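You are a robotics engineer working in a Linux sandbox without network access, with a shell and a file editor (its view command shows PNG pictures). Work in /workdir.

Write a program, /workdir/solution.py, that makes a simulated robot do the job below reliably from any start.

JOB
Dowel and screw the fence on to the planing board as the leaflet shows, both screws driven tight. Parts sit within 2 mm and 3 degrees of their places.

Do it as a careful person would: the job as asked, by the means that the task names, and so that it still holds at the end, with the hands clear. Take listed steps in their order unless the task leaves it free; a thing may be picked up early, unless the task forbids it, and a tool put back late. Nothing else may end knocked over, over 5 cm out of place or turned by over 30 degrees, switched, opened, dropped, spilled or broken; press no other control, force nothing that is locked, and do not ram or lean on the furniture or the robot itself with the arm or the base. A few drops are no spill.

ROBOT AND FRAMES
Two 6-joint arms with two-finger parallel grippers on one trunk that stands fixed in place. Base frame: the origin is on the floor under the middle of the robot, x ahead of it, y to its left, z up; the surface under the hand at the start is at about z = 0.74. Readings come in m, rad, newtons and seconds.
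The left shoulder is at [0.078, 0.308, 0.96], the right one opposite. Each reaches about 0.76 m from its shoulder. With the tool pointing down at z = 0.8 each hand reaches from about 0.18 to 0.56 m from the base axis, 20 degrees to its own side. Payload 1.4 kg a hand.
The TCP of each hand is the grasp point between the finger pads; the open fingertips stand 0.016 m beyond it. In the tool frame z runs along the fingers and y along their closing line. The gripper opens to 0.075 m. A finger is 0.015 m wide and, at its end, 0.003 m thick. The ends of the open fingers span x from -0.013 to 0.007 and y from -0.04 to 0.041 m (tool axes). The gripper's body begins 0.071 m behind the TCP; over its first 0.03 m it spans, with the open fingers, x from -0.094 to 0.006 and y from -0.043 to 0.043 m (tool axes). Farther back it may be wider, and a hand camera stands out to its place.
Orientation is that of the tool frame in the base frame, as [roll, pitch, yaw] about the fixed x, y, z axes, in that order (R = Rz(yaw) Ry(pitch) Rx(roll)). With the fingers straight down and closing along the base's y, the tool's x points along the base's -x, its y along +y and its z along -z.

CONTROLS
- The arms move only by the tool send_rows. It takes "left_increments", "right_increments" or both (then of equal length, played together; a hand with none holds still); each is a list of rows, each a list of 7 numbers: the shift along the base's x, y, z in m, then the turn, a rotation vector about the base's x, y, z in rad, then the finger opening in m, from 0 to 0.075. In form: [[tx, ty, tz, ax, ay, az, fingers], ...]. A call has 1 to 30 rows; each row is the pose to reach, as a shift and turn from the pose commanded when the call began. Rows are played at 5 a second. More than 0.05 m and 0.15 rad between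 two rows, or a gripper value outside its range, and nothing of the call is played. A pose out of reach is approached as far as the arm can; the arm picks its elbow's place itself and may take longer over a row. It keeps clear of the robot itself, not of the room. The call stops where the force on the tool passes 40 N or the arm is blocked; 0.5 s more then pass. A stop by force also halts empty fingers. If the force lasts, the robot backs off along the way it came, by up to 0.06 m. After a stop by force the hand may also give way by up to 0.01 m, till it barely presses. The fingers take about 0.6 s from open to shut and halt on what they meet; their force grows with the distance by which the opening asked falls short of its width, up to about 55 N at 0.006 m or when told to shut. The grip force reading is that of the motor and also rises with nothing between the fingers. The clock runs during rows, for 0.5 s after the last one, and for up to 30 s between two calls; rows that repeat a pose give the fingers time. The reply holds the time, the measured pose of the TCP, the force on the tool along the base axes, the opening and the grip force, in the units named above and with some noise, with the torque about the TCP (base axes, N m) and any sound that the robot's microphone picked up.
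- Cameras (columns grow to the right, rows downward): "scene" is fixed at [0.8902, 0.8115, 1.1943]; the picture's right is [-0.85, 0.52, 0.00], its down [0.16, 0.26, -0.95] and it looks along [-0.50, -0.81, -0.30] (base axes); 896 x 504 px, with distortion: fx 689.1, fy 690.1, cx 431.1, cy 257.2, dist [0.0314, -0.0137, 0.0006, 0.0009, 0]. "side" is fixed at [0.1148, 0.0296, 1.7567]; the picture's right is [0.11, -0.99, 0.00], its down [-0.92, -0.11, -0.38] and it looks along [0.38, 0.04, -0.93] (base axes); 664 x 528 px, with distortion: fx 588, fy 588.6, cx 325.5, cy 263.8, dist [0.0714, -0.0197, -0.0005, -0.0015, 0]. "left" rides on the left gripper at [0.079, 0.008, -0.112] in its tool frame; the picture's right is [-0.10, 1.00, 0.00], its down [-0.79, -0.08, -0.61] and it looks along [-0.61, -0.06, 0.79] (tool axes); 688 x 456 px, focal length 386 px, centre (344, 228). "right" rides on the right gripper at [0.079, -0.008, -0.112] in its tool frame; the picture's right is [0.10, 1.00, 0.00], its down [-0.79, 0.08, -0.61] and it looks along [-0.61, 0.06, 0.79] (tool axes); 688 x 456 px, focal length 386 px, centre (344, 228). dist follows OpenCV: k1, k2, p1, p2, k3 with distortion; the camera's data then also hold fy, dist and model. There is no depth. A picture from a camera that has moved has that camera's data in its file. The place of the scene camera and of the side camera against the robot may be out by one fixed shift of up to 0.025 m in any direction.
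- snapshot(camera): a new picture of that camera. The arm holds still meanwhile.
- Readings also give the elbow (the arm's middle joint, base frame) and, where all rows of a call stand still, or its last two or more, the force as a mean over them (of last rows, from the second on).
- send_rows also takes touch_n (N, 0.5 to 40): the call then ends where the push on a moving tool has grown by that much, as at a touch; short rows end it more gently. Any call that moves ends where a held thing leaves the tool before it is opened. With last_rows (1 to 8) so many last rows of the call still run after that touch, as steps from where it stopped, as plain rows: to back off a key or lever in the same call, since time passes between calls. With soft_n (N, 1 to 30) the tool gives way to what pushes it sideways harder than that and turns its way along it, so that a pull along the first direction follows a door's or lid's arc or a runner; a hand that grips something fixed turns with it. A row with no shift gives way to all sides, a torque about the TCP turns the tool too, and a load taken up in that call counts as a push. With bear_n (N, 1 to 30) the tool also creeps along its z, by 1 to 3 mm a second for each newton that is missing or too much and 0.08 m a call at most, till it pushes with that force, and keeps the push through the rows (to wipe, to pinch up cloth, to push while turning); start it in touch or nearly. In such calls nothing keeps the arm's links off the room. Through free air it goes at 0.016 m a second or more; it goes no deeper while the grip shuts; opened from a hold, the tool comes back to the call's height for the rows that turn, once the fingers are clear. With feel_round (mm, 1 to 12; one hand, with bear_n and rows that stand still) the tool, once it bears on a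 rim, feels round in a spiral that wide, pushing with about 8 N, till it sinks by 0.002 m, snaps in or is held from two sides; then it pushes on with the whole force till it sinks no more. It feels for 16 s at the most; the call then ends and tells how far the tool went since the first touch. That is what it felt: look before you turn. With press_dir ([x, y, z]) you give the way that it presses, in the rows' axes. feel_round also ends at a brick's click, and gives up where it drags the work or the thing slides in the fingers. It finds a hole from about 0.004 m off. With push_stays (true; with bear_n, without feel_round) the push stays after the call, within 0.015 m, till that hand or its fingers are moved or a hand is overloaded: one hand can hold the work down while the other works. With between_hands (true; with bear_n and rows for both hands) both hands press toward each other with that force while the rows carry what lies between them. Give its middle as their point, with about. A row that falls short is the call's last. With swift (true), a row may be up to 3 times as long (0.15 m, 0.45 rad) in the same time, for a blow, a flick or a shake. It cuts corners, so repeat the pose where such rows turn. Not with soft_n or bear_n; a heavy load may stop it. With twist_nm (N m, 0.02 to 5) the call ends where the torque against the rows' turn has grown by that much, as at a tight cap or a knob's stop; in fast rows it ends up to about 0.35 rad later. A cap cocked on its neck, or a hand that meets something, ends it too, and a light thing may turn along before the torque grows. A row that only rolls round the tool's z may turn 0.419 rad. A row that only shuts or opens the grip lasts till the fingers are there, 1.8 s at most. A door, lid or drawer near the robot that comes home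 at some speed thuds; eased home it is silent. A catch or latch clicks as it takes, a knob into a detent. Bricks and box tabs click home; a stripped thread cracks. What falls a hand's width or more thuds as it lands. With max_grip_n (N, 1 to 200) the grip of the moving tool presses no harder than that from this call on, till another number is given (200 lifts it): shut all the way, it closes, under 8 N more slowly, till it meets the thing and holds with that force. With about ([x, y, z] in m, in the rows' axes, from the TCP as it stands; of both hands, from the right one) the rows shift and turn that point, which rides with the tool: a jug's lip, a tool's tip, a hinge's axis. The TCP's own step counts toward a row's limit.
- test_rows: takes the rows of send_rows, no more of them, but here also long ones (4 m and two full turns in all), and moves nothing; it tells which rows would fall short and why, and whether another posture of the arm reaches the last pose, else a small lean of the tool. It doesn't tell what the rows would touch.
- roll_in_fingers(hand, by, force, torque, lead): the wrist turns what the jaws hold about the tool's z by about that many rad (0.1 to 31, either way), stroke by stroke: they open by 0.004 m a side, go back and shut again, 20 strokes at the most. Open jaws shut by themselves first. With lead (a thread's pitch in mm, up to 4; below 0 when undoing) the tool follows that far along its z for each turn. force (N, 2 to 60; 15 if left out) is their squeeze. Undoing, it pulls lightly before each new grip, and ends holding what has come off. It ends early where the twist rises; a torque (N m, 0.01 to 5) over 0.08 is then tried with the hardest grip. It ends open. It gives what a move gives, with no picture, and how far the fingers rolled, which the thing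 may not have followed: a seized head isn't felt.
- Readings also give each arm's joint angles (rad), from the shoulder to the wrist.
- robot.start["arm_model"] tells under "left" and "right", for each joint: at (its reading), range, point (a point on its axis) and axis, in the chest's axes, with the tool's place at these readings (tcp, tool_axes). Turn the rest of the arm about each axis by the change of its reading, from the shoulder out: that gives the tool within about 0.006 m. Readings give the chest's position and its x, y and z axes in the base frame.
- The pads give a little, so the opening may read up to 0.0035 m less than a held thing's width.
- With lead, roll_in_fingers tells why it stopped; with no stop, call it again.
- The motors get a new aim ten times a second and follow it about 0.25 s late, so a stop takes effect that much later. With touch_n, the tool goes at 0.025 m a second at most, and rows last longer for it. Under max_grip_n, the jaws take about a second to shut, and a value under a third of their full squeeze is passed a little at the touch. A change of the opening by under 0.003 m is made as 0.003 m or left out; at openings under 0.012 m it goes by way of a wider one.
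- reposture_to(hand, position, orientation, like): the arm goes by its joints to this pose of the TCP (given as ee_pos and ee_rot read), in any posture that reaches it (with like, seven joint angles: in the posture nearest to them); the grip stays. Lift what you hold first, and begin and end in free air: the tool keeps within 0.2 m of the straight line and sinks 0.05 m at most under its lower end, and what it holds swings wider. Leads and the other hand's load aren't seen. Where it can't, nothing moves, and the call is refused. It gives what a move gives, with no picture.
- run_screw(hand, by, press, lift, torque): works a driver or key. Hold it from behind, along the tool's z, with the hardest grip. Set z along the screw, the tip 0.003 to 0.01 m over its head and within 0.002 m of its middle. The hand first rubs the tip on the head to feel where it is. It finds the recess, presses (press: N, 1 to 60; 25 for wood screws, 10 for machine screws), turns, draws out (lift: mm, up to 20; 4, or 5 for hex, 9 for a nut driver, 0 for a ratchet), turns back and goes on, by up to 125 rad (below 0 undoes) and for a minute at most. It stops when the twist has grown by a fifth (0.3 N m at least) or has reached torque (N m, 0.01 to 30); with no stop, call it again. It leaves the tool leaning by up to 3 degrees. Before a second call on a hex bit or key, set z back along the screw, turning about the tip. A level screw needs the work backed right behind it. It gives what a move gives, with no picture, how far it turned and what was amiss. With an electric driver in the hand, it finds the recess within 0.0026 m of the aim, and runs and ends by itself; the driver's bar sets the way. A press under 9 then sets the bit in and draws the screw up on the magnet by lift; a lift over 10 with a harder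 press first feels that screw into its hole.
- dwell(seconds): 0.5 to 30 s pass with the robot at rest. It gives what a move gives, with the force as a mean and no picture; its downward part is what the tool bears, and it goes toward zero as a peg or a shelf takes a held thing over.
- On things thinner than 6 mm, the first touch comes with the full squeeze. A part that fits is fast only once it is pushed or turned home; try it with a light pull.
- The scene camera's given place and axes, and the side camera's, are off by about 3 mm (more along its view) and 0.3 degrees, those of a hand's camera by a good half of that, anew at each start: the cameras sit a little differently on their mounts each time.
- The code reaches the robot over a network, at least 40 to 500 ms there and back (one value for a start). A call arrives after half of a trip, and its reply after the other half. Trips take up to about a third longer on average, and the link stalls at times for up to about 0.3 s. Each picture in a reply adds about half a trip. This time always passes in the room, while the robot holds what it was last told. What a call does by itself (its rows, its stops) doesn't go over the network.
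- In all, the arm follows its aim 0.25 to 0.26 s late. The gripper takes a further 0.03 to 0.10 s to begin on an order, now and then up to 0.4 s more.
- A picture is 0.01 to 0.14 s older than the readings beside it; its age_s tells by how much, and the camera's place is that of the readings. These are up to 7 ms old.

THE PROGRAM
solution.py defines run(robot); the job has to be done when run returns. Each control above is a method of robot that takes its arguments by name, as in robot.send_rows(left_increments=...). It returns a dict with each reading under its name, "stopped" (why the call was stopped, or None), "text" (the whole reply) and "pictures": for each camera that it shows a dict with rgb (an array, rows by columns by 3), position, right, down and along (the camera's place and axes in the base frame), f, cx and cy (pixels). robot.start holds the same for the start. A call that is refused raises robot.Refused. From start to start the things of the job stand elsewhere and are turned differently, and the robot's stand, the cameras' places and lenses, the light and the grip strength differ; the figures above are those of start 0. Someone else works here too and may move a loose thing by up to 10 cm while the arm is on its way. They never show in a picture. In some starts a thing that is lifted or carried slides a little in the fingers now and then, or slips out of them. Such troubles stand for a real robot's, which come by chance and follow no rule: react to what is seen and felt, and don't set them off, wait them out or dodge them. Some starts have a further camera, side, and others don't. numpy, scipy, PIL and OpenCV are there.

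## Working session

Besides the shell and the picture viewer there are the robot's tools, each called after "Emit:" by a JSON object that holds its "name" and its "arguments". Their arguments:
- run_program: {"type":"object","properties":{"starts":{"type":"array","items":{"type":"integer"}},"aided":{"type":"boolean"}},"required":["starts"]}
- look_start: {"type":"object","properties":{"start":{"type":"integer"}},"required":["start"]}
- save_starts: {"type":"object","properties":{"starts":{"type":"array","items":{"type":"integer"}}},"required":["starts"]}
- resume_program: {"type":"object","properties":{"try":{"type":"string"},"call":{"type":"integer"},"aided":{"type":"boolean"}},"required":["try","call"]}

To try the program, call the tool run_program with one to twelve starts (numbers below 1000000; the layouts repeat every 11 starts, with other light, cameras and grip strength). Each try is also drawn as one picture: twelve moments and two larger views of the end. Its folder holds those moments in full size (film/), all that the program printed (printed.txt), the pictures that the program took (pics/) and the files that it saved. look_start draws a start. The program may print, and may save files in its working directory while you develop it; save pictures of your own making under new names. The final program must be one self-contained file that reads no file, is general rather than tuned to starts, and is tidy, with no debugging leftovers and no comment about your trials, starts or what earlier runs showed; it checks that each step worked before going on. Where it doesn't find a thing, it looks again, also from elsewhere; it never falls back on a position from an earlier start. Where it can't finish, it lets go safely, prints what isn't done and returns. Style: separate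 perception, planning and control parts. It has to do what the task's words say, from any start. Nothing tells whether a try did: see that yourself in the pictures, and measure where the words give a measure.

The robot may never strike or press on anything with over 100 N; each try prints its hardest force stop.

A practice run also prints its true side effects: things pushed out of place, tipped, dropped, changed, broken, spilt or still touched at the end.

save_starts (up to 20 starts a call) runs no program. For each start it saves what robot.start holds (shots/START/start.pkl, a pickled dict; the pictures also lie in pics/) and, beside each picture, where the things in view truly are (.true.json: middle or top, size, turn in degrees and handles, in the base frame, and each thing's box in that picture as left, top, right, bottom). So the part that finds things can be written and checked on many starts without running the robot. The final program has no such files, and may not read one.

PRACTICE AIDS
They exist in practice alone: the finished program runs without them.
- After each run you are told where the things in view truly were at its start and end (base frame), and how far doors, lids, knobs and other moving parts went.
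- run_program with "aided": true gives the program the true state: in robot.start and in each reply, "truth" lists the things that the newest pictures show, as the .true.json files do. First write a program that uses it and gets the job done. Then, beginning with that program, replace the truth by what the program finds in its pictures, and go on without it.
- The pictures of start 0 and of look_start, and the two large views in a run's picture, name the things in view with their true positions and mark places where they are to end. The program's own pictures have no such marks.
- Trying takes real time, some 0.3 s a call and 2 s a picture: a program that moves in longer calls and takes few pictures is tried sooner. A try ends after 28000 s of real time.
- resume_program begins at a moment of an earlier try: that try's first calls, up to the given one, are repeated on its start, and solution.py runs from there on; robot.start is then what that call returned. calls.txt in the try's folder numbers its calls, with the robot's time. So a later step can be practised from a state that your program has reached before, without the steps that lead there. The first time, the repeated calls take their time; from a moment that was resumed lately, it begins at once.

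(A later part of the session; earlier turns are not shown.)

```bash
cd /workdir; wc -l src/*.py dev/*.py | tail -50; cat src/00_head.py src/10_arm.py
```

```text
   145 src/00_head.py
   219 src/10_arm.py
   353 src/20_view.py
   330 src/22_things.py
   160 src/24_scene.py
   303 src/30_plan.py
   197 src/40_hand.py
   187 src/45_crew.py
   448 src/50_job.py
     6 dev/build.py
    23 dev/e1.py
     8 dev/e10.py
     6 dev/e11.py
    12 dev/e12.py
    32 dev/e13.py
    41 dev/e14.py
    56 dev/e15.py
    12 dev/e16.py
     9 dev/e17.py
    20 dev/e2.py
    15 dev/e3.py
    15 dev/e4.py
    18 dev/e5.py
    10 dev/e6.py
    23 dev/e7.py
     8 dev/e8.py
    14 dev/e9.py
     6 dev/ed.py
    13 dev/fr.py
    83 dev/harness.py
    55 dev/kin.py
    17 dev/log.py
    15 dev/mont.py
    62 dev/off.py
  2342 dev/sol.py
    98 dev/vis0.py
    37 dev/xp.py
  5398 total
"""Dowel and screw the fence on to the planing board.

The file has five parts: geometry, the arm's model, perception, planning and
control. The steps of the job follow at the end.
"""
import collections
import functools
import itertools

import cv2
import numpy as np
from scipy import ndimage
from scipy.optimize import least_squares
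from scipy.spatial.transform import Rotation

DEG = np.pi / 180
UP = np.array([0.0, 0.0, 1.0])
TABLE = 0.74
HOVER = 0.035


class Trouble(Exception):
    """A step did not work out."""


# =============================================================================
# Geometry
# =============================================================================

def rot_x(a):
    c, s = np.cos(a), np.sin(a)
    return np.array([[1, 0, 0], [0, c, -s], [0, s, c]])


def rot_y(a):
    c, s = np.cos(a), np.sin(a)
    return np.array([[c, 0, s], [0, 1, 0], [-s, 0, c]])


def rot_z(a):
    c, s = np.cos(a), np.sin(a)
    return np.array([[c, -s, 0], [s, c, 0], [0, 0, 1]])


def rot_exp(vector):
    return cv2.Rodrigues(np.array(vector, float))[0]


def rot_log(matrix):
    return Rotation.from_matrix(matrix).as_rotvec()


def pose(rotation=np.eye(3), place=(0, 0, 0)):
    out = np.eye(4)
    out[:3, :3] = rotation
    out[:3, 3] = place
    return out


def flat_pose(x, y, yaw, z=TABLE):
    return pose(rot_z(yaw), (x, y, z))


def inverse(frame):
    return pose(frame[:3, :3].T, -frame[:3, :3].T @ frame[:3, 3])


def apply(frame, points):
    return np.asarray(points, float) @ frame[:3, :3].T + frame[:3, 3]


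def twist_exp(twist):
    return pose(rot_exp(twist[3:]), twist[:3])


def twist_log(frame):
    return np.r_[frame[:3, 3], rot_log(frame[:3, :3])]


def shifted(frame, shift):
    return pose(frame[:3, :3], frame[:3, 3] + shift)


def raised(frame, height):
    return shifted(frame, UP * height)


def difference(a, b):
    """The shift and the turn, in the base's axes, that take pose b to pose a."""
    return np.r_[a[:3, 3] - b[:3, 3], rot_log(a[:3, :3] @ b[:3, :3].T)]


def moved(frame, change):
    return pose(rot_exp(change[3:]) @ frame[:3, :3], frame[:3, 3] + change[:3])


def blend(a, b, share):
    turn = rot_exp(share * rot_log(b[:3, :3] @ a[:3, :3].T))
    return pose(turn @ a[:3, :3], a[:3, 3] + share * (b[:3, 3] - a[:3, 3]))


def gap(a, b):
    """Distance and angle between two poses."""
    return norm(a[:3, 3] - b[:3, 3]), norm(rot_log(a[:3, :3] @ b[:3, :3].T))


def yaw_of(frame):
    return np.arctan2(frame[1, 0], frame[0, 0])


def wrap(angle, period=2 * np.pi):
    return (angle + period / 2) % period - period / 2


def norm(vector):
    return float(np.linalg.norm(vector))


def unit(vectors):
    vectors = np.asarray(vectors, float)
    return vectors / (np.linalg.norm(vectors, axis=-1, keepdims=True) + 1e-12)


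def turn_between(a, b):
    """The least rotation that takes direction a to direction b."""
    axis = np.cross(a, b)
    return rot_exp(unit(axis) * np.arctan2(norm(axis), np.dot(a, b)))


def adjoint(frame):
    """Takes a twist about the frame's origin and axes into the parent frame."""
    rotation = frame[:3, :3]
    lever = np.cross(frame[:3, 3], rotation.T).T
    return np.block([[rotation, lever], [np.zeros((3, 3)), rotation]])


def spread(shift, turn):
    """Covariance of a twist, from standard deviations in m and rad."""
    return np.diag(np.r_[np.ones(3) * shift, np.ones(3) * turn] ** 2)


def aim(yaw, tilt=0.0, side=0.0):
    """Tool orientation: fingers down, swung forward along yaw by tilt and to its left by side."""
    return rot_z(yaw) @ rot_x(side) @ rot_y(-tilt) @ np.diag([-1.0, 1.0, -1.0])


# =============================================================================
# The arm's model: kinematics, and what separates the true pose from the reading
# =============================================================================

# The hand in the tool frame. A finger is given slice by slice: z, thickness, far x. Its near side is flat.
FINGER = np.array([[0.0175, 0.0014, 0.003], [0.0160, 0.0028, -0.002], [-0.009, 0.006, -0.026],
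                   [-0.034, 0.017, -0.052], [-0.052, 0.024, -0.072], [-0.070, 0.025, -0.094]])
FINGER_NEAR = 0.0065
FINGERTIP = np.array([FINGER_NEAR, 0.0, 0.016])
FINGER_END = np.array([0.004, 0.0, 0.0175])
PALM = -0.060
CAMERA = np.array([0.079, 0.0, -0.112])


class Kinematics:
    """Closed-form kinematics. Joints: base, shoulder, elbow, wrist pitch, wrist yaw, roll."""

    TOOL = np.array([[0.0, 0, 1], [0, 1, 0], [-1, 0, 0]])
    MASSES = (1.5, 1.0, 0.5, 1.0)

    def __init__(self, model, chest):
        used = [0, 1, 3, 4, 5, 6]
        rest = np.array([0, 0, np.pi / 2, 0, np.pi / 2, 0])
        at, limits, points, axes = (np.array(model[k], float)[used] for k in ("at", "range", "point", "axis"))
        chain, joints = pose(place=chest), []
        for turn, point, axis in zip(rest - at, points, unit(axes)):
            joints.append(apply(chain, point))
            rotation = rot_exp(axis * turn)
            chain = chain @ pose(rotation, point - rotation @ point)
        tcp = apply(chain, model["tcp"])
        self.base = np.r_[joints[0][:2], joints[1][2]]
        self.shoulder = joints[1][0] - joints[0][0]
        self.upper = joints[2][2] - joints[1][2]
        self.fore = (joints[3] - joints[2])[[0, 2]]
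        self.straight = np.arctan2(self.fore[1], self.fore[0]) + 0.03
        self.wrist = joints[4][0] - joints[3][0]
        self.hand = np.array([joints[3][2] - tcp[2], 0, tcp[0] - joints[4][0]])
        sense = np.sign(axes[0][2])
        limits[4] = np.pi / 2 - limits[4]
        limits = np.sort(limits * np.array([sense, 1, 1, 1, sense, sense])[:, None])
        self.low, self.high = limits.T

    def chain(self, q):
        """The tool's pose, and a point and an axis for each joint."""
        turn = rot_z(q[0])
        slope = q[1] + q[2] - np.pi / 2
        pitched = turn @ rot_y(slope + q[3])
        shoulder = self.base + turn[:, 0] * self.shoulder
        elbow = shoulder + turn @ rot_y(q[1])[:, 2] * self.upper
        wrist = elbow + turn @ rot_y(slope) @ [self.fore[0], 0, self.fore[1]]
        centre = wrist + pitched[:, 0] * self.wrist
        rotation = pitched @ rot_z(q[4]) @ rot_x(q[5]) @ self.TOOL
        points = np.array([self.base, shoulder, elbow, wrist, centre, centre])
        axes = np.array([UP, turn[:, 1], turn[:, 1], turn[:, 1], pitched[:, 2], rotation[:, 2]])
        return pose(rotation, centre + rotation @ self.hand), points, axes

    def forward(self, q):
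        return self.chain(q)[0]

    def solve(self, tool):
        """Joint angles for a pose, and the length that the arm could still stretch."""
        centre = tool[:3, 3] - tool[:3, :3] @ self.hand - self.base
        azimuth = np.arctan2(centre[1], centre[0])
        m = rot_z(-azimuth) @ tool[:3, :3] @ self.TOOL.T
        pitch = np.arctan2(-m[2, 0], m[0, 0])
        x = np.hypot(centre[0], centre[1]) - self.shoulder - self.wrist * np.cos(pitch)
        z = centre[2] + self.wrist * np.sin(pitch)
        a, b, span = self.upper, np.hypot(*self.fore), np.hypot(x, z)
        bend = np.arccos(min(1, max(-1, (span ** 2 - a * a - b * b) / (2 * a * b))))
        shoulder = np.pi / 2 - np.arctan2(z, x) - np.arctan2(b * np.sin(bend), a + b * np.cos(bend))
        elbow = bend + np.arctan2(self.fore[1], self.fore[0])
        q = np.array([azimuth, shoulder, elbow, pitch - shoulder - elbow + np.pi / 2,
                      np.arcsin(min(1, max(-1, m[1, 0]))), np.arctan2(-m[1, 2], m[1, 1])])
        return q, a + b - span

    def joints(self, tool):
        return self.solve(tool)[0]

    def margin(self, q):
        """How far the joints are from their stops."""
        return min(np.min(q - self.low), np.min(self.high - q))

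    def weight_torques(self, q):
        """What the arm's own weight does to each joint."""
        _, points, axes = self.chain(q)
        centres = [(points[1] + points[2]) / 2, (points[2] + points[3]) / 2, points[4], points[4] + 0.055 * axes[5]]
        carried = np.array(self.MASSES) * (np.array([1, 2, 3, 5]) >= np.arange(6)[:, None])
        lever = carried @ np.array(centres) - carried.sum(1)[:, None] * points
        return 9.81 * (axes[:, 1] * lever[:, 0] - axes[:, 0] * lever[:, 1])

    def load_torques(self, q, loads):
        """What loads do to each joint. A load is a force in the base's axes and its point in the tool frame."""
        tool, points, axes = self.chain(q)
        return sum((np.sum(np.cross(apply(tool, point) - points, force) * axes, 1) for force, point in loads), np.zeros(6))


class Posture:
    """An arm's state: the joints' readings, where each stands in its play, and the loads on the tool."""

    def __init__(self, side, joints, slack, loads=()):
        self.side, self.joints, self.slack, self.loads = side, joints, slack, loads


class Calibration:
    """Estimates what separates each tool's true pose from its reading, from sightings of the bed and the fingertips.

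    An arm's terms are its base's shift and turn, its wrist's offsets and sag, and its camera's shift and turn.
    """

    BASE, WRIST, SAG, MOUNT = slice(0, 6), slice(6, 9), slice(9, 11), slice(11, 17)
    MEAN = np.r_[np.zeros(9), 0.5 * DEG, 0.33 * DEG, np.zeros(6)]
    SPREAD = np.r_[[0.0045] * 3, [0.5 * DEG] * 3, [1.5 * DEG] * 3, [0.15 * DEG] * 2, [0.0015] * 3, [0.15 * DEG] * 3]
    ARM_SAG = np.array([0.025, 0.13]) * DEG
    PLAY = 0.15 * DEG
    NOISE = spread(0.0006, 0.08 * DEG)

    def __init__(self, kinematics):
        self.kinematics = kinematics
        self.terms = {side: self.MEAN.copy() for side in kinematics}
        self.marks = []
        self.sightings = []
        self.fingertips = {}
        self.bench_colours = {}
        self.misfit = 0.0

    def _torques(self, posture):
        arm = self.kinematics[posture.side]
        return arm.weight_torques(posture.joints) + arm.load_torques(posture.joints, posture.loads)

    def _bend(self, slack, torques, terms):
        """True angles less readings. A joint under torque lies at that end of its play."""
        leaning = np.clip(torques / 0.12, -1, 1)
        play = leaning * self.PLAY + (1 - np.abs(leaning)) * slack
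        return play + np.r_[0, self.ARM_SAG, terms[self.SAG], 0] * torques + np.r_[0, 0, 0, terms[self.WRIST]]

    def _base(self, side, terms):
        point = self.kinematics[side].base
        return pose(place=point) @ twist_exp(terms[self.BASE]) @ pose(place=-point)

    def _true(self, posture, torques, terms):
        bent = posture.joints + self._bend(posture.slack, torques, terms)
        return self._base(posture.side, terms) @ self.kinematics[posture.side].forward(bent)

    def true(self, posture):
        """Where the tool truly is."""
        return self._true(posture, self._torques(posture), self.terms[posture.side])

    def base(self, side):
        return self._base(side, self.terms[side])

    def nominal(self, side, true):
        """A true pose as seen from the arm's own base."""
        return inverse(self.base(side)) @ true

    def joints(self, side, true, slack=np.zeros(6), loads=()):
        """The readings at which the tool truly has this pose."""
        terms = self.terms[side]
        bent = self.kinematics[side].joints(self.nominal(side, true))
        return bent - self._bend(slack, self._torques(Posture(side, bent, slack, loads)), terms)

    def room(self, side, true):
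        """How far inside the workspace a true pose lies, in m; 0.1 rad to a joint's stop counts as 0.01."""
        arm = self.kinematics[side]
        q, stretch = arm.solve(self.nominal(side, true))
        q[3:] -= self.terms[side][self.WRIST]
        return min(stretch, 0.1 * arm.margin(q))

    def mount(self, side, given):
        return given @ twist_exp(self.terms[side][self.MOUNT])

    def count(self, side):
        return sum(sighting[0].side == side for sighting in self.sightings)

    def add_fingertips(self, view, pixel):
        self.fingertips[view.side] = (view.given_mount, (pixel - view.centre) / view.focal)
        self._take(self._solve(self.sightings, self.marks))

    def add_bed(self, view, fit):
        """Takes in a fit of the bed and gives the bed's pose. Where the fit can't be reconciled, the bed was moved."""
        covariance = np.linalg.inv(fit.information + np.linalg.inv(spread(0.1, 0.5))) + self.NOISE
        sighting = (view.posture, self._torques(view.posture), view.given_mount, inverse(view.mount) @ fit.in_tool,
                    np.linalg.inv(np.linalg.cholesky(covariance)))
        elsewhere = self.marks + [np.r_[fit.world[:2, 3], yaw_of(fit.world)]]
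        options = []
        for marks, penalty in ((self.marks, 0), (elsewhere, 35)):
            if marks and not (options and options[0][0] < self.misfit + 35):
                sightings = self.sightings + [(*sighting, len(marks) - 1)]
                found = self._solve(sightings, marks)
                options.append((2 * found.cost + penalty, sightings, found))
        _, self.sightings, found = min(options, key=lambda option: option[0])
        self._take(found)
        return flat_pose(*self.marks[-1])

    def _unpack(self, x):
        count = 2 * len(self.MEAN)
        return dict(zip(self.kinematics, x[:count].reshape(2, -1))), x[count:].reshape(-1, 3)

    def _take(self, found):
        self.terms, marks = self._unpack(found.x)
        self.marks, self.misfit = list(marks), 2 * found.cost

    def _solve(self, sightings, guesses):
        def residuals(x):
            terms, marks = self._unpack(x)
            out = [(values - self.MEAN) / self.SPREAD for values in terms.values()]
            out.append((marks.ravel() - np.ravel(guesses)) / 0.5)
            for side, (given, ray) in self.fingertips.items():
                tip = apply(inverse(given @ twist_exp(terms[side][self.MOUNT])), FINGERTIP)
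                out.append((tip[:2] / tip[2] - ray) / (0.002, 0.004))
            for posture, torques, given, seen, weight, mark in sightings:
                own = terms[posture.side]
                bed = given @ twist_exp(own[self.MOUNT]) @ seen
                error = weight @ twist_log(bed @ inverse(flat_pose(*marks[mark])) @ self._true(posture, torques, own))
                out.append(error / (1 + error @ error / 50) ** 0.25)
            return np.concatenate(out)

        start = np.r_[np.ravel(list(self.terms.values())), np.ravel(guesses)]
        return least_squares(residuals, start, x_scale=0.01, method="lm", ftol=1e-3, xtol=1e-5)
```

```bash
cd /workdir; cat src/50_job.py
```

```text
# =============================================================================
# The job
# =============================================================================

def pecks(pitch):
    """Offsets at which to try a hole: the middle twice, then two rings."""
    rings = [(radius * pitch, angle) for radius, count in ((1, 6), (2, 10)) for angle in np.arange(count) * 2 * np.pi / count]
    return [np.zeros(3)] * 2 + [radius * np.array([np.cos(angle), np.sin(angle), 0]) for radius, angle in rings]


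class Dowelling:
    """Leaflet step 2. A dowel is laid on the bed, where the right hand has room to take it by one end."""

    def __init__(self, crew):
        self.crew, self.scene, self.hand = crew, crew.scene, crew.right

    def fit(self, hole):
        if hole not in self.scene.filled:
            self._take_upright(self._staged())
            self._insert(hole)
        self._press_home(hole)

    def recover(self, attempt):
        self.crew.free(dowel_places(self.scene[BED]))
        self.crew.survey([], attempt)

    def _staged(self):
        """A dowel that lies on the bed. The bed is searched first if the bench has too few."""
        scene = self.scene
        loose = [dowel for dowel in scene.dowels if not scene.over_bed(dowel[:3, 3])]
        dowel = self._see_on_bed() if len(loose) + len(scene.filled) < len(DOWEL_HOLES) else None
        if dowel is None or not any(upright_grips(self.crew.spaces(dowel)[0], dowel)):
            self._fetch()
            dowel = self._see_on_bed()
        if dowel is None:
            raise Trouble("the dowel is not on the bed")
        return dowel

    def _see_on_bed(self):
        for tilt in (-20, 0):
            view, bed = self.crew.sight(self.hand, BED, 0.22, tilt * DEG)
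            dowel = self.scene.sight_dowel_on_bed(view, bed)
            if dowel is not None:
                return dowel
        return None

    def _fetch(self):
        crew, scene = self.crew, self.scene
        for dowel in sorted(scene.dowels, key=lambda dowel: dowel[0, 3]):
            spaces = crew.spaces(dowel)
            grip, place = staging(dowel_grips(spaces, dowel), dowel, dowel_places(scene[BED]),
                                  lambda place: any(upright_grips(spaces[0], place)))
            if grip:
                break
        else:
            raise Trouble("no dowel is to be had")
        note("dowel", mm(dowel[:3, 3]), grip.hand.side, "cost", round(grip.cost, 2))
        seen = scene.sight_dowel(crew.hover(grip, dowel), dowel)
        note("seen", mm(seen[:3, 3] - dowel[:3, 3]), dg(wrap(yaw_of(seen) - yaw_of(dowel))))
        grip.follow(dowel, seen)
        crew.take(grip, seen, DOWEL_SKIN)
        scene.forget_dowel(seen)
        crew.put(grip.hand, place, grip.opening)
        scene.dowels.append(place)

    def _take_upright(self, dowel):
        grip = next(upright_grips(self.crew.spaces(dowel)[0], dowel), None)
        if grip is None:
            raise Trouble("the dowel lies badly")
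        self.crew.move(self.hand, raised(grip.tool, HOVER), grip.opening, dowel)
        forward = dowel[:3, 0] @ grip.tool[:3, 2] > 0
        self.crew.take(grip, dowel if forward else dowel @ pose(rot_z(np.pi)), DOWEL_SKIN)
        self.scene.forget_dowel(dowel)

    def _measure(self, goal):
        """The held dowel's pose in the tool frame, seen against the bench."""
        crew, hand = self.crew, self.hand
        space, tip = crew.spaces()[0], apply(goal @ hand.held, (DOWEL_LENGTH / 2, 0, 0))
        tools = (shifted(goal, spot + UP * 0.045 - tip) for spot in self.scene.bare_spots(tip))
        for tool in itertools.islice((tool for tool in tools if space.room(tool) > 0.005 and space.clearance(tool, 0.01) > 0.01), 0, 9, 8):
            crew.move(hand, tool)
            held = held_dowel(hand.look(), hand.held)
            if held is not None:
                return held
        raise Trouble("the dowel sits askew in the fingers")

    def _insert(self, hole):
        crew, scene, hand = self.crew, self.scene, self.hand
        goal = upright_over(crew.spaces()[0], hand.held, apply(scene[BED], DOWEL_HOLES[hole]))
        held = self._measure(goal)
        tip = apply(held, (DOWEL_LENGTH / 2, 0, 0))
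        crew.move(hand, raised(goal, 0.025))
        goal = self._aim(goal, held, hole)
        beside = shifted(goal, scene[BED][:3, 1] * 0.011)
        hand.touch(beside, tip, 0.008, 0.003, 3)
        surface = hand.press(beside, tip, [7])
        note("surface", mm(surface))
        hand.lift(0.01)
        for attempt, offset in enumerate(pecks(0.002)):
            if attempt == 1:
                goal = self._aim(goal, held, hole)
            target = shifted(goal, offset + UP * surface)
            hand.settle(raised(target, 0.003), 0.0008, [tip])
            hand.settle(raised(target, -0.003), 0.001, [tip], tries=2)
            note("off", mm(apply(hand.tool, tip) - apply(target, tip)))
            depths = [-hand.press(target, tip, [force]) for force in (3, 7)]
            if depths[-1] > 0.0012:
                depths.append(-hand.press(target, tip, [11]))
            note("peck", attempt, mm(depths))
            if depths[-1] > 0.0022:
                hand.ease()
                crew.release(hand, 0.026)
                scene.filled.append(hole)
                return
            hand.lift(0.01)
        raise Trouble("the dowel doesn't go into its hole")

    def _aim(self, goal, held, hole):
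        """The tool's pose with the dowel's end on the hole, from a view close above it."""
        self.hand.settle(raised(goal, 0.014), 0.002)
        bed = self.scene.sight_bed(self.hand.look())
        rotation = turn_between(goal[:3, :3] @ held[:3, 0], -bed[:3, 2]) @ goal[:3, :3]
        return pose(rotation, apply(bed, DOWEL_HOLES[hole]) - rotation @ apply(held, (DOWEL_LENGTH / 2, 0, 0)))

    def _press_home(self, hole):
        """Shoves the dowel down with the fingertips until it stands no higher than it should and sinks no more."""
        crew, scene, hand = self.crew, self.scene, self.hand
        top = DOWEL_HOLES[hole] + UP * DOWEL_PROUD
        goal = fingertips_on(crew.spaces()[0], apply(scene[BED], top), 0.006)
        crew.move(hand, raised(goal, 0.028), 0)
        last, shoves = 0.012, 0
        for _ in range(10):
            hand.settle(raised(goal, 0.024), 0.003)
            view = hand.look()
            bed = scene.sight_bed(view)
            if gapes(view, apply(bed, DOWEL_HOLES[hole])):
                scene.filled.remove(hole)
                raise Trouble("the dowel is not in its hole")
            goal = shifted(goal, apply(bed, top) - apply(goal, FINGER_END))
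            height = hand.feel(goal, FINGER_END, last, 0.0007)
            off = hand.miss(raised(goal, height), [FINGER_END])
            note("home", mm(height), "off", mm(off))
            if off > 0.0014 or height < -0.004:
                hand.lift(0.024 - height)
            elif shoves > 1 and height < 0.002 and (height > last - 0.0007 or height < -0.0005):
                hand.lift(HOVER)
                return
            else:
                hand.shove(raised(goal, max(0, height - 0.004)), FINGER_END, 26 if height > 0.005 else 37)
                last, shoves = height, shoves + 1
        raise Trouble("the dowel doesn't go home")


class Fencing:
    """Leaflet step 3. If the right hand can't take the fence by its middle where it lies, it is laid on the bed first."""

    def __init__(self, crew):
        self.crew, self.scene, self.hand = crew, crew.scene, crew.right

    def fit(self):
        if self._seating_grip(self.scene[FENCE]) is None:
            self._fetch()
        self._take(self._seating_grip(self.scene[FENCE]))
        self._seat()
        self._press_home()

    def recover(self, attempt):
        self.crew.free(fence_places(self.scene[BED]))
        self.crew.survey([FENCE], attempt)

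    def _seating_grip(self, fence):
        return next(seating_grips(self.crew.spaces(FENCE)[0], fence, self.scene[BED] @ FENCE_SEAT), None)

    def _take(self, grip):
        crew, scene = self.crew, self.scene
        if grip is None:
            raise Trouble("the fence can't be taken")
        before = scene[FENCE]
        fit = FENCE.spot(crew.hover(grip, FENCE), before)
        if fit is None:
            raise Trouble("the fence is no longer where it was")
        scene.place(FENCE, fit.world)
        note("fence", grip.hand.side, round(grip.cost, 2), fit.matched, fit.expected, mm(scene[FENCE][:3, 3] - before[:3, 3]))
        grip.follow(before, scene[FENCE])
        crew.take(grip, scene[FENCE], box_skin(FENCE_SIZE))
        scene.frames[FENCE.name] = None

    def _fetch(self):
        crew, scene = self.crew, self.scene
        grip, place = staging(fence_grips(crew.spaces(FENCE), scene[FENCE]), scene[FENCE], fence_places(scene[BED]), self._seating_grip)
        self._take(grip)
        crew.put(grip.hand, place, grip.opening)
        scene.place(FENCE, place)
        crew.sight(self.hand, FENCE)

    def _seat(self):
        crew, scene, hand = self.crew, self.scene, self.hand
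        space = crew.spaces()[0]
        seat = max((FENCE_SEAT @ pose(rot_z(turn)) for turn in (0, np.pi)), key=lambda seat: space.room(scene[BED] @ seat @ inverse(hand.held)))
        goal = raised(scene[BED] @ seat, DOWEL_PROUD) @ inverse(hand.held)
        crew.move(hand, raised(goal, 0.025))
        goal = self._aim(goal, seat)
        middle, holes = hand.held[:3, 3], apply(hand.held, apply(inverse(FENCE_SEAT), DOWEL_HOLES))
        beside = shifted(goal, scene[BED][:3, 1] * 0.009)
        hand.touch(beside, middle, 0.008, 0.003, 3)
        surface = hand.press(beside, middle, [7])
        note("surface", mm(surface), mm((apply(hand.tool, holes) - apply(beside, holes))))
        hand.lift(0.01)
        for attempt, offset in enumerate(pecks(0.002)):
            if attempt == 1:
                goal = self._aim(goal, seat)
            target = shifted(goal, offset + UP * surface)
            hand.settle(raised(target, 0.004), 0.0008, holes)
            hand.settle(raised(target, -0.003), 0.001, holes, tries=2)
            note("off", *mm(apply(hand.tool, holes) - apply(target, holes)))
            heights = []
            for force in (3, 7, 13, 20):
                hand.press(target, middle, [force])
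                heights.append((apply(hand.tool, holes) - apply(target, holes))[:, 2])
            note("peck", attempt, *mm(np.transpose(heights)))
            if max(heights[-1]) < -0.002:
                hand.ease()
                place = hand.tool @ hand.held
                crew.release(hand, 0.058)
                scene.place(FENCE, place)
                return
            hand.lift(0.01)
        raise Trouble("the fence doesn't go on to the dowels")

    def _aim(self, goal, seat):
        """The tool's pose with the fence's holes on the dowels, from one view of both the fence and the bed."""
        hand = self.hand
        hand.settle(raised(goal, 0.014), 0.002)
        view = hand.look()
        fit = FENCE.held(view, hand.held)
        if fit is None:
            raise Trouble("the fence sits askew in the fingers")
        note("held fence", fit.matched, fit.expected, mm(fit.in_tool[:3, 3] - hand.held[:3, 3]), dg(difference(fit.in_tool, hand.held)[3:]))
        hand.held = fit.in_tool
        covered = grow(view.outline(view.project(corners(fit.world, FENCE_SIZE))), 5)
        return raised(self.scene.sight_bed(view, covered) @ seat, DOWEL_PROUD) @ inverse(hand.held)

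    def _press_home(self):
        """Shoves on the fence over each dowel in turn, until both ends are down and sink no more."""
        crew, scene, hand = self.crew, self.scene, self.hand
        tops = apply(scene[BED], DOWEL_HOLES + UP * FENCE_SIZE[2])
        goals = [fingertips_on(crew.spaces()[0], top, 0.012) for top in tops]
        last, home = [0.014, 0.014], [False, False]
        for end in (1, 0) * 9:
            crew.move(hand, raised(goals[end], last[end] + 0.012), 0)
            height = hand.feel(goals[end], FINGER_END, last[end], 0.002)
            note("home", end, mm(height), mm(hand.miss(raised(goals[end], height), [FINGER_END])))
            if height < -0.008:
                raise Trouble("the fence is not on its seat")
            home[end] = last[end] - 0.0008 < height < 0.0025
            if all(home):
                hand.lift(HOVER)
                return
            hand.shove(raised(goals[end], max(0, height - 0.003)), FINGER_END, 48)
            last[end] = height
        raise Trouble("the fence doesn't go home")


class Screwing:
    """Leaflet step 4. The right hand holds the electric driver, whose magnet carries the screws; the left camera guides it."""

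    def __init__(self, crew):
        self.crew, self.scene, self.hand = crew, crew.scene, crew.right
        self.holster = None
        self.loaded = False

    @property
    def bit(self):
        return self.hand.held[:3, 3]

    @property
    def driver(self):
        return self.hand.tool @ self.hand.held

    def _hold(self, held):
        skin = np.r_[DRIVER_SKIN, [-UP * SCREW_BELOW * self.loaded]]
        self.hand.held, self.hand.cargo = held, apply(held, skin)

    def _slid(self):
        """Looks at how the driver sits in the fingers, and tells whether that has changed."""
        fit = held_driver(self.hand.look(), self.hand.held)
        if fit is None:
            raise Trouble("the driver doesn't sit in the fingers")
        slid = gap(fit.in_tool, self.hand.held)[0] > 0.0012
        note("in hand", mm(fit.in_tool[:3, 3] - self.bit), mm(apply(inverse(fit.in_tool), np.zeros(3))))
        if slid:
            self._hold(fit.in_tool)
        return slid

    def _hover(self, point, within):
        """Brings the bit of the upright driver to a point, and gives the tool's pose for that."""
        for _ in range(4):
            goal = upright(self.hand.tool, self.hand.held, point)
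            self.hand.settle(goal, within, [self.bit])
            if not self._slid():
                return goal
        raise Trouble("the driver keeps sliding in the fingers")

    def _carry(self, point, turn):
        """Carries the bit to a point, high enough on the way for the driver to slide a little."""
        crew, hand = self.crew, self.hand
        crew.park(crew.left)
        self._slid()
        crew.move(hand, raised(bit_over(crew.spaces()[0], hand.held, point, turn), 0.025))
        self._slid()
        self._hover(point, 0.002)

    def _aim(self, box, spot, refine=lambda view, point: point):
        """Where the bit has to be, by the right arm's reckoning, to stand over a spot of a box."""
        frame, driver = self.scene[box], self.driver
        target = apply(frame, spot)

        def measure(view):
            fit, offset = box.spot(view, frame), find_shaft(view, driver)
            seen = refine(view, apply(fit.world, spot)) if fit and offset is not None else None
            if seen is None:
                return None
            self.scene.place(box, fit.world)
            way = across(view, driver[:3, 3])
            return np.r_[way[:2], way @ (seen - target) - offset]

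        points = np.r_[corners(frame, box.size), apply(driver, np.outer(np.linspace(-0.02, 0.06, 12), UP))]
        rows = np.r_[self.crew.measure_twice(points, target, measure), 0.06 * np.eye(2, 3)]
        shift = np.linalg.lstsq(rows[:, :2], rows[:, 2], rcond=None)[0]
        note("aim", mm(shift))
        return target + np.r_[shift, 0]

    def _take_driver(self):
        crew, scene, hand = self.crew, self.scene, self.hand
        crew.sight(hand, BLOCK, 0.3, 15 * DEG)
        driver = scene[BLOCK] @ pose(place=BLOCK_BIT)
        grip = driver_grip(crew.spaces(BLOCK)[0], driver)
        crew.move(hand, shifted(grip.tool, -0.07 * driver[:3, 0]), grip.opening)
        view = hand.look()
        fit = held_driver(view, inverse(view.tool) @ driver)
        if fit is None:
            raise Trouble("the driver is not in its block")
        grip.tool = shifted(grip.tool, apply(fit.world, UP * DRIVER_GRIP) - grip.tool[:3, 3])
        hand.settle(grip.tool, 0.001)
        held = centred(inverse(hand.tool) @ fit.world)
        if not grip.holding[0] < hand.grip(0) < grip.holding[1]:
            raise Trouble("the grip missed the driver")
        self._hold(held)
        self._slid()
        self.holster = self.driver
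        hand.weight = [(-UP * DRIVER_WEIGHT, np.zeros(3))]
        self._rise(self.holster[:3, 3], (0.02, 0.045, 0.07, 0.095))
        scene.driver_home = False

    def _rise(self, point, heights):
        """Leads the bit along the vertical through a point."""
        goal = upright(self.hand.tool, self.hand.held, point)
        for height in heights:
            self.hand.settle(raised(goal, height), 0.0012, [self.bit], tries=2)

    def _bear(self, force, hold=0):
        """Bears on the bit where it stands, with the driver upright. Gives the bit's place."""
        hand, before = self.hand, self.driver[:3, 3]
        goal = upright(hand.tool, hand.held, before)
        hand.press(goal, self.bit, [force], hold)
        report(self, force, goal)
        place = self.driver[:3, 3]
        if norm(place[:2] - before[:2]) > 0.006:
            hand.push, hand.trim = [], np.zeros(6)
            hand.lift(0.02)
            raise Trouble("the bit slipped off the screw")
        return place

    def _pick(self, slot):
        crew, scene, hand = self.crew, self.scene, self.hand
        head = apply(scene[STAND], STAND_HEADS[slot])
        self._carry(head + UP * 0.018, 0)
        for attempt in range(5):
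            head = self._aim(STAND, STAND_HEADS[slot], lambda view, point: find_head(view, point, 0.003))
            goal = raised(self._hover(head - 0.001 * self.driver[:3, 0] + UP * 0.005, 0.0008), -0.005)
            report(self, "above", goal)
            hand.line(raised(goal, -0.002), step=0.004)
            report(self, "down", goal)
            for force in (2, 4, 6, 7):
                self._bear(force)
            hand.ease()
            self._rise(apply(hand.tool, self.bit), (0.006, 0.016, 0.03, 0.048))
            self._slid()
            view = crew.left.look()
            sh, sc = report(self, "up", goal)
            if sc["centre"][2] > 0.78:
                self.loaded = True
                self._hold(hand.held)
                return
            self._hover(head + UP * 0.018, 0.002)
        raise Trouble("the bit doesn't take up the screw")

    def _insert(self, hole):
        mouth = apply(self.scene[FENCE], SCREW_HOLES[hole])
        self._carry(mouth + UP * (SCREW_BELOW + 0.012), 70 * DEG)
        mouth = self._aim(FENCE, SCREW_HOLES[hole])
        goal = self._hover(mouth + UP * (SCREW_BELOW + 0.006), 0.001)
        report(self, "above", goal)
        self._rise(mouth + UP * SCREW_BELOW, (-0.004, -0.012, -0.02, -0.025))
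        report(self, "in", goal)

    def _drive(self, hole):
        hand = self.hand
        self.loaded = False
        for force in (3, 6, 10, 14, 17, 20, 22, 22, 22, 24, 24, 24, 24):
            self._bear(force, 4)
            note([l for l in extra({"text": hand.heard}) if "so far" not in l])
        self._bear(10)
        self._bear(2)
        hand.lift(0.04)
        self._hold(hand.held)
        self.crew.left.look()

    def put_away(self):
        crew, scene, hand = self.crew, self.scene, self.hand
        foot = self.holster[:3, 3]
        mouth = foot + UP * (BLOCK_SIZE[2] - BLOCK_BIT[2])
        self._carry(mouth + UP * 0.012, yaw_of(self.holster) - crew.spaces()[0].bearing(foot))
        for offset in pecks(0.003):
            goal = self._hover(mouth + offset + UP * 0.006, 0.001)
            report(self, "above", goal)
            self._rise(mouth + offset, (-0.004, -0.009))
            report(self, "down", goal)
            if self.driver[2, 3] < mouth[2] - 0.005:
                break
            hand.lift(0.01)
        else:
            raise Trouble("the driver doesn't go into its block")
        self._rise(np.r_[self.driver[:2, 3], foot[2]], (0.04, 0.022, 0.006, -0.002))
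        report(self, "in", goal)
        self._let_go()

    def _let_go(self):
        hand, back = self.hand, -0.07 * unit(self.driver[:3, 0] * (1, 1, 0))
        tool = hand.tool
        hand.unload()
        hand.line(tool)
        hand.play([hand.command] * 2, hand.opening + 0.006)
        hand.grip(0.075)
        hand.line(shifted(hand.tool, back))
        self.scene.driver_home = True
```

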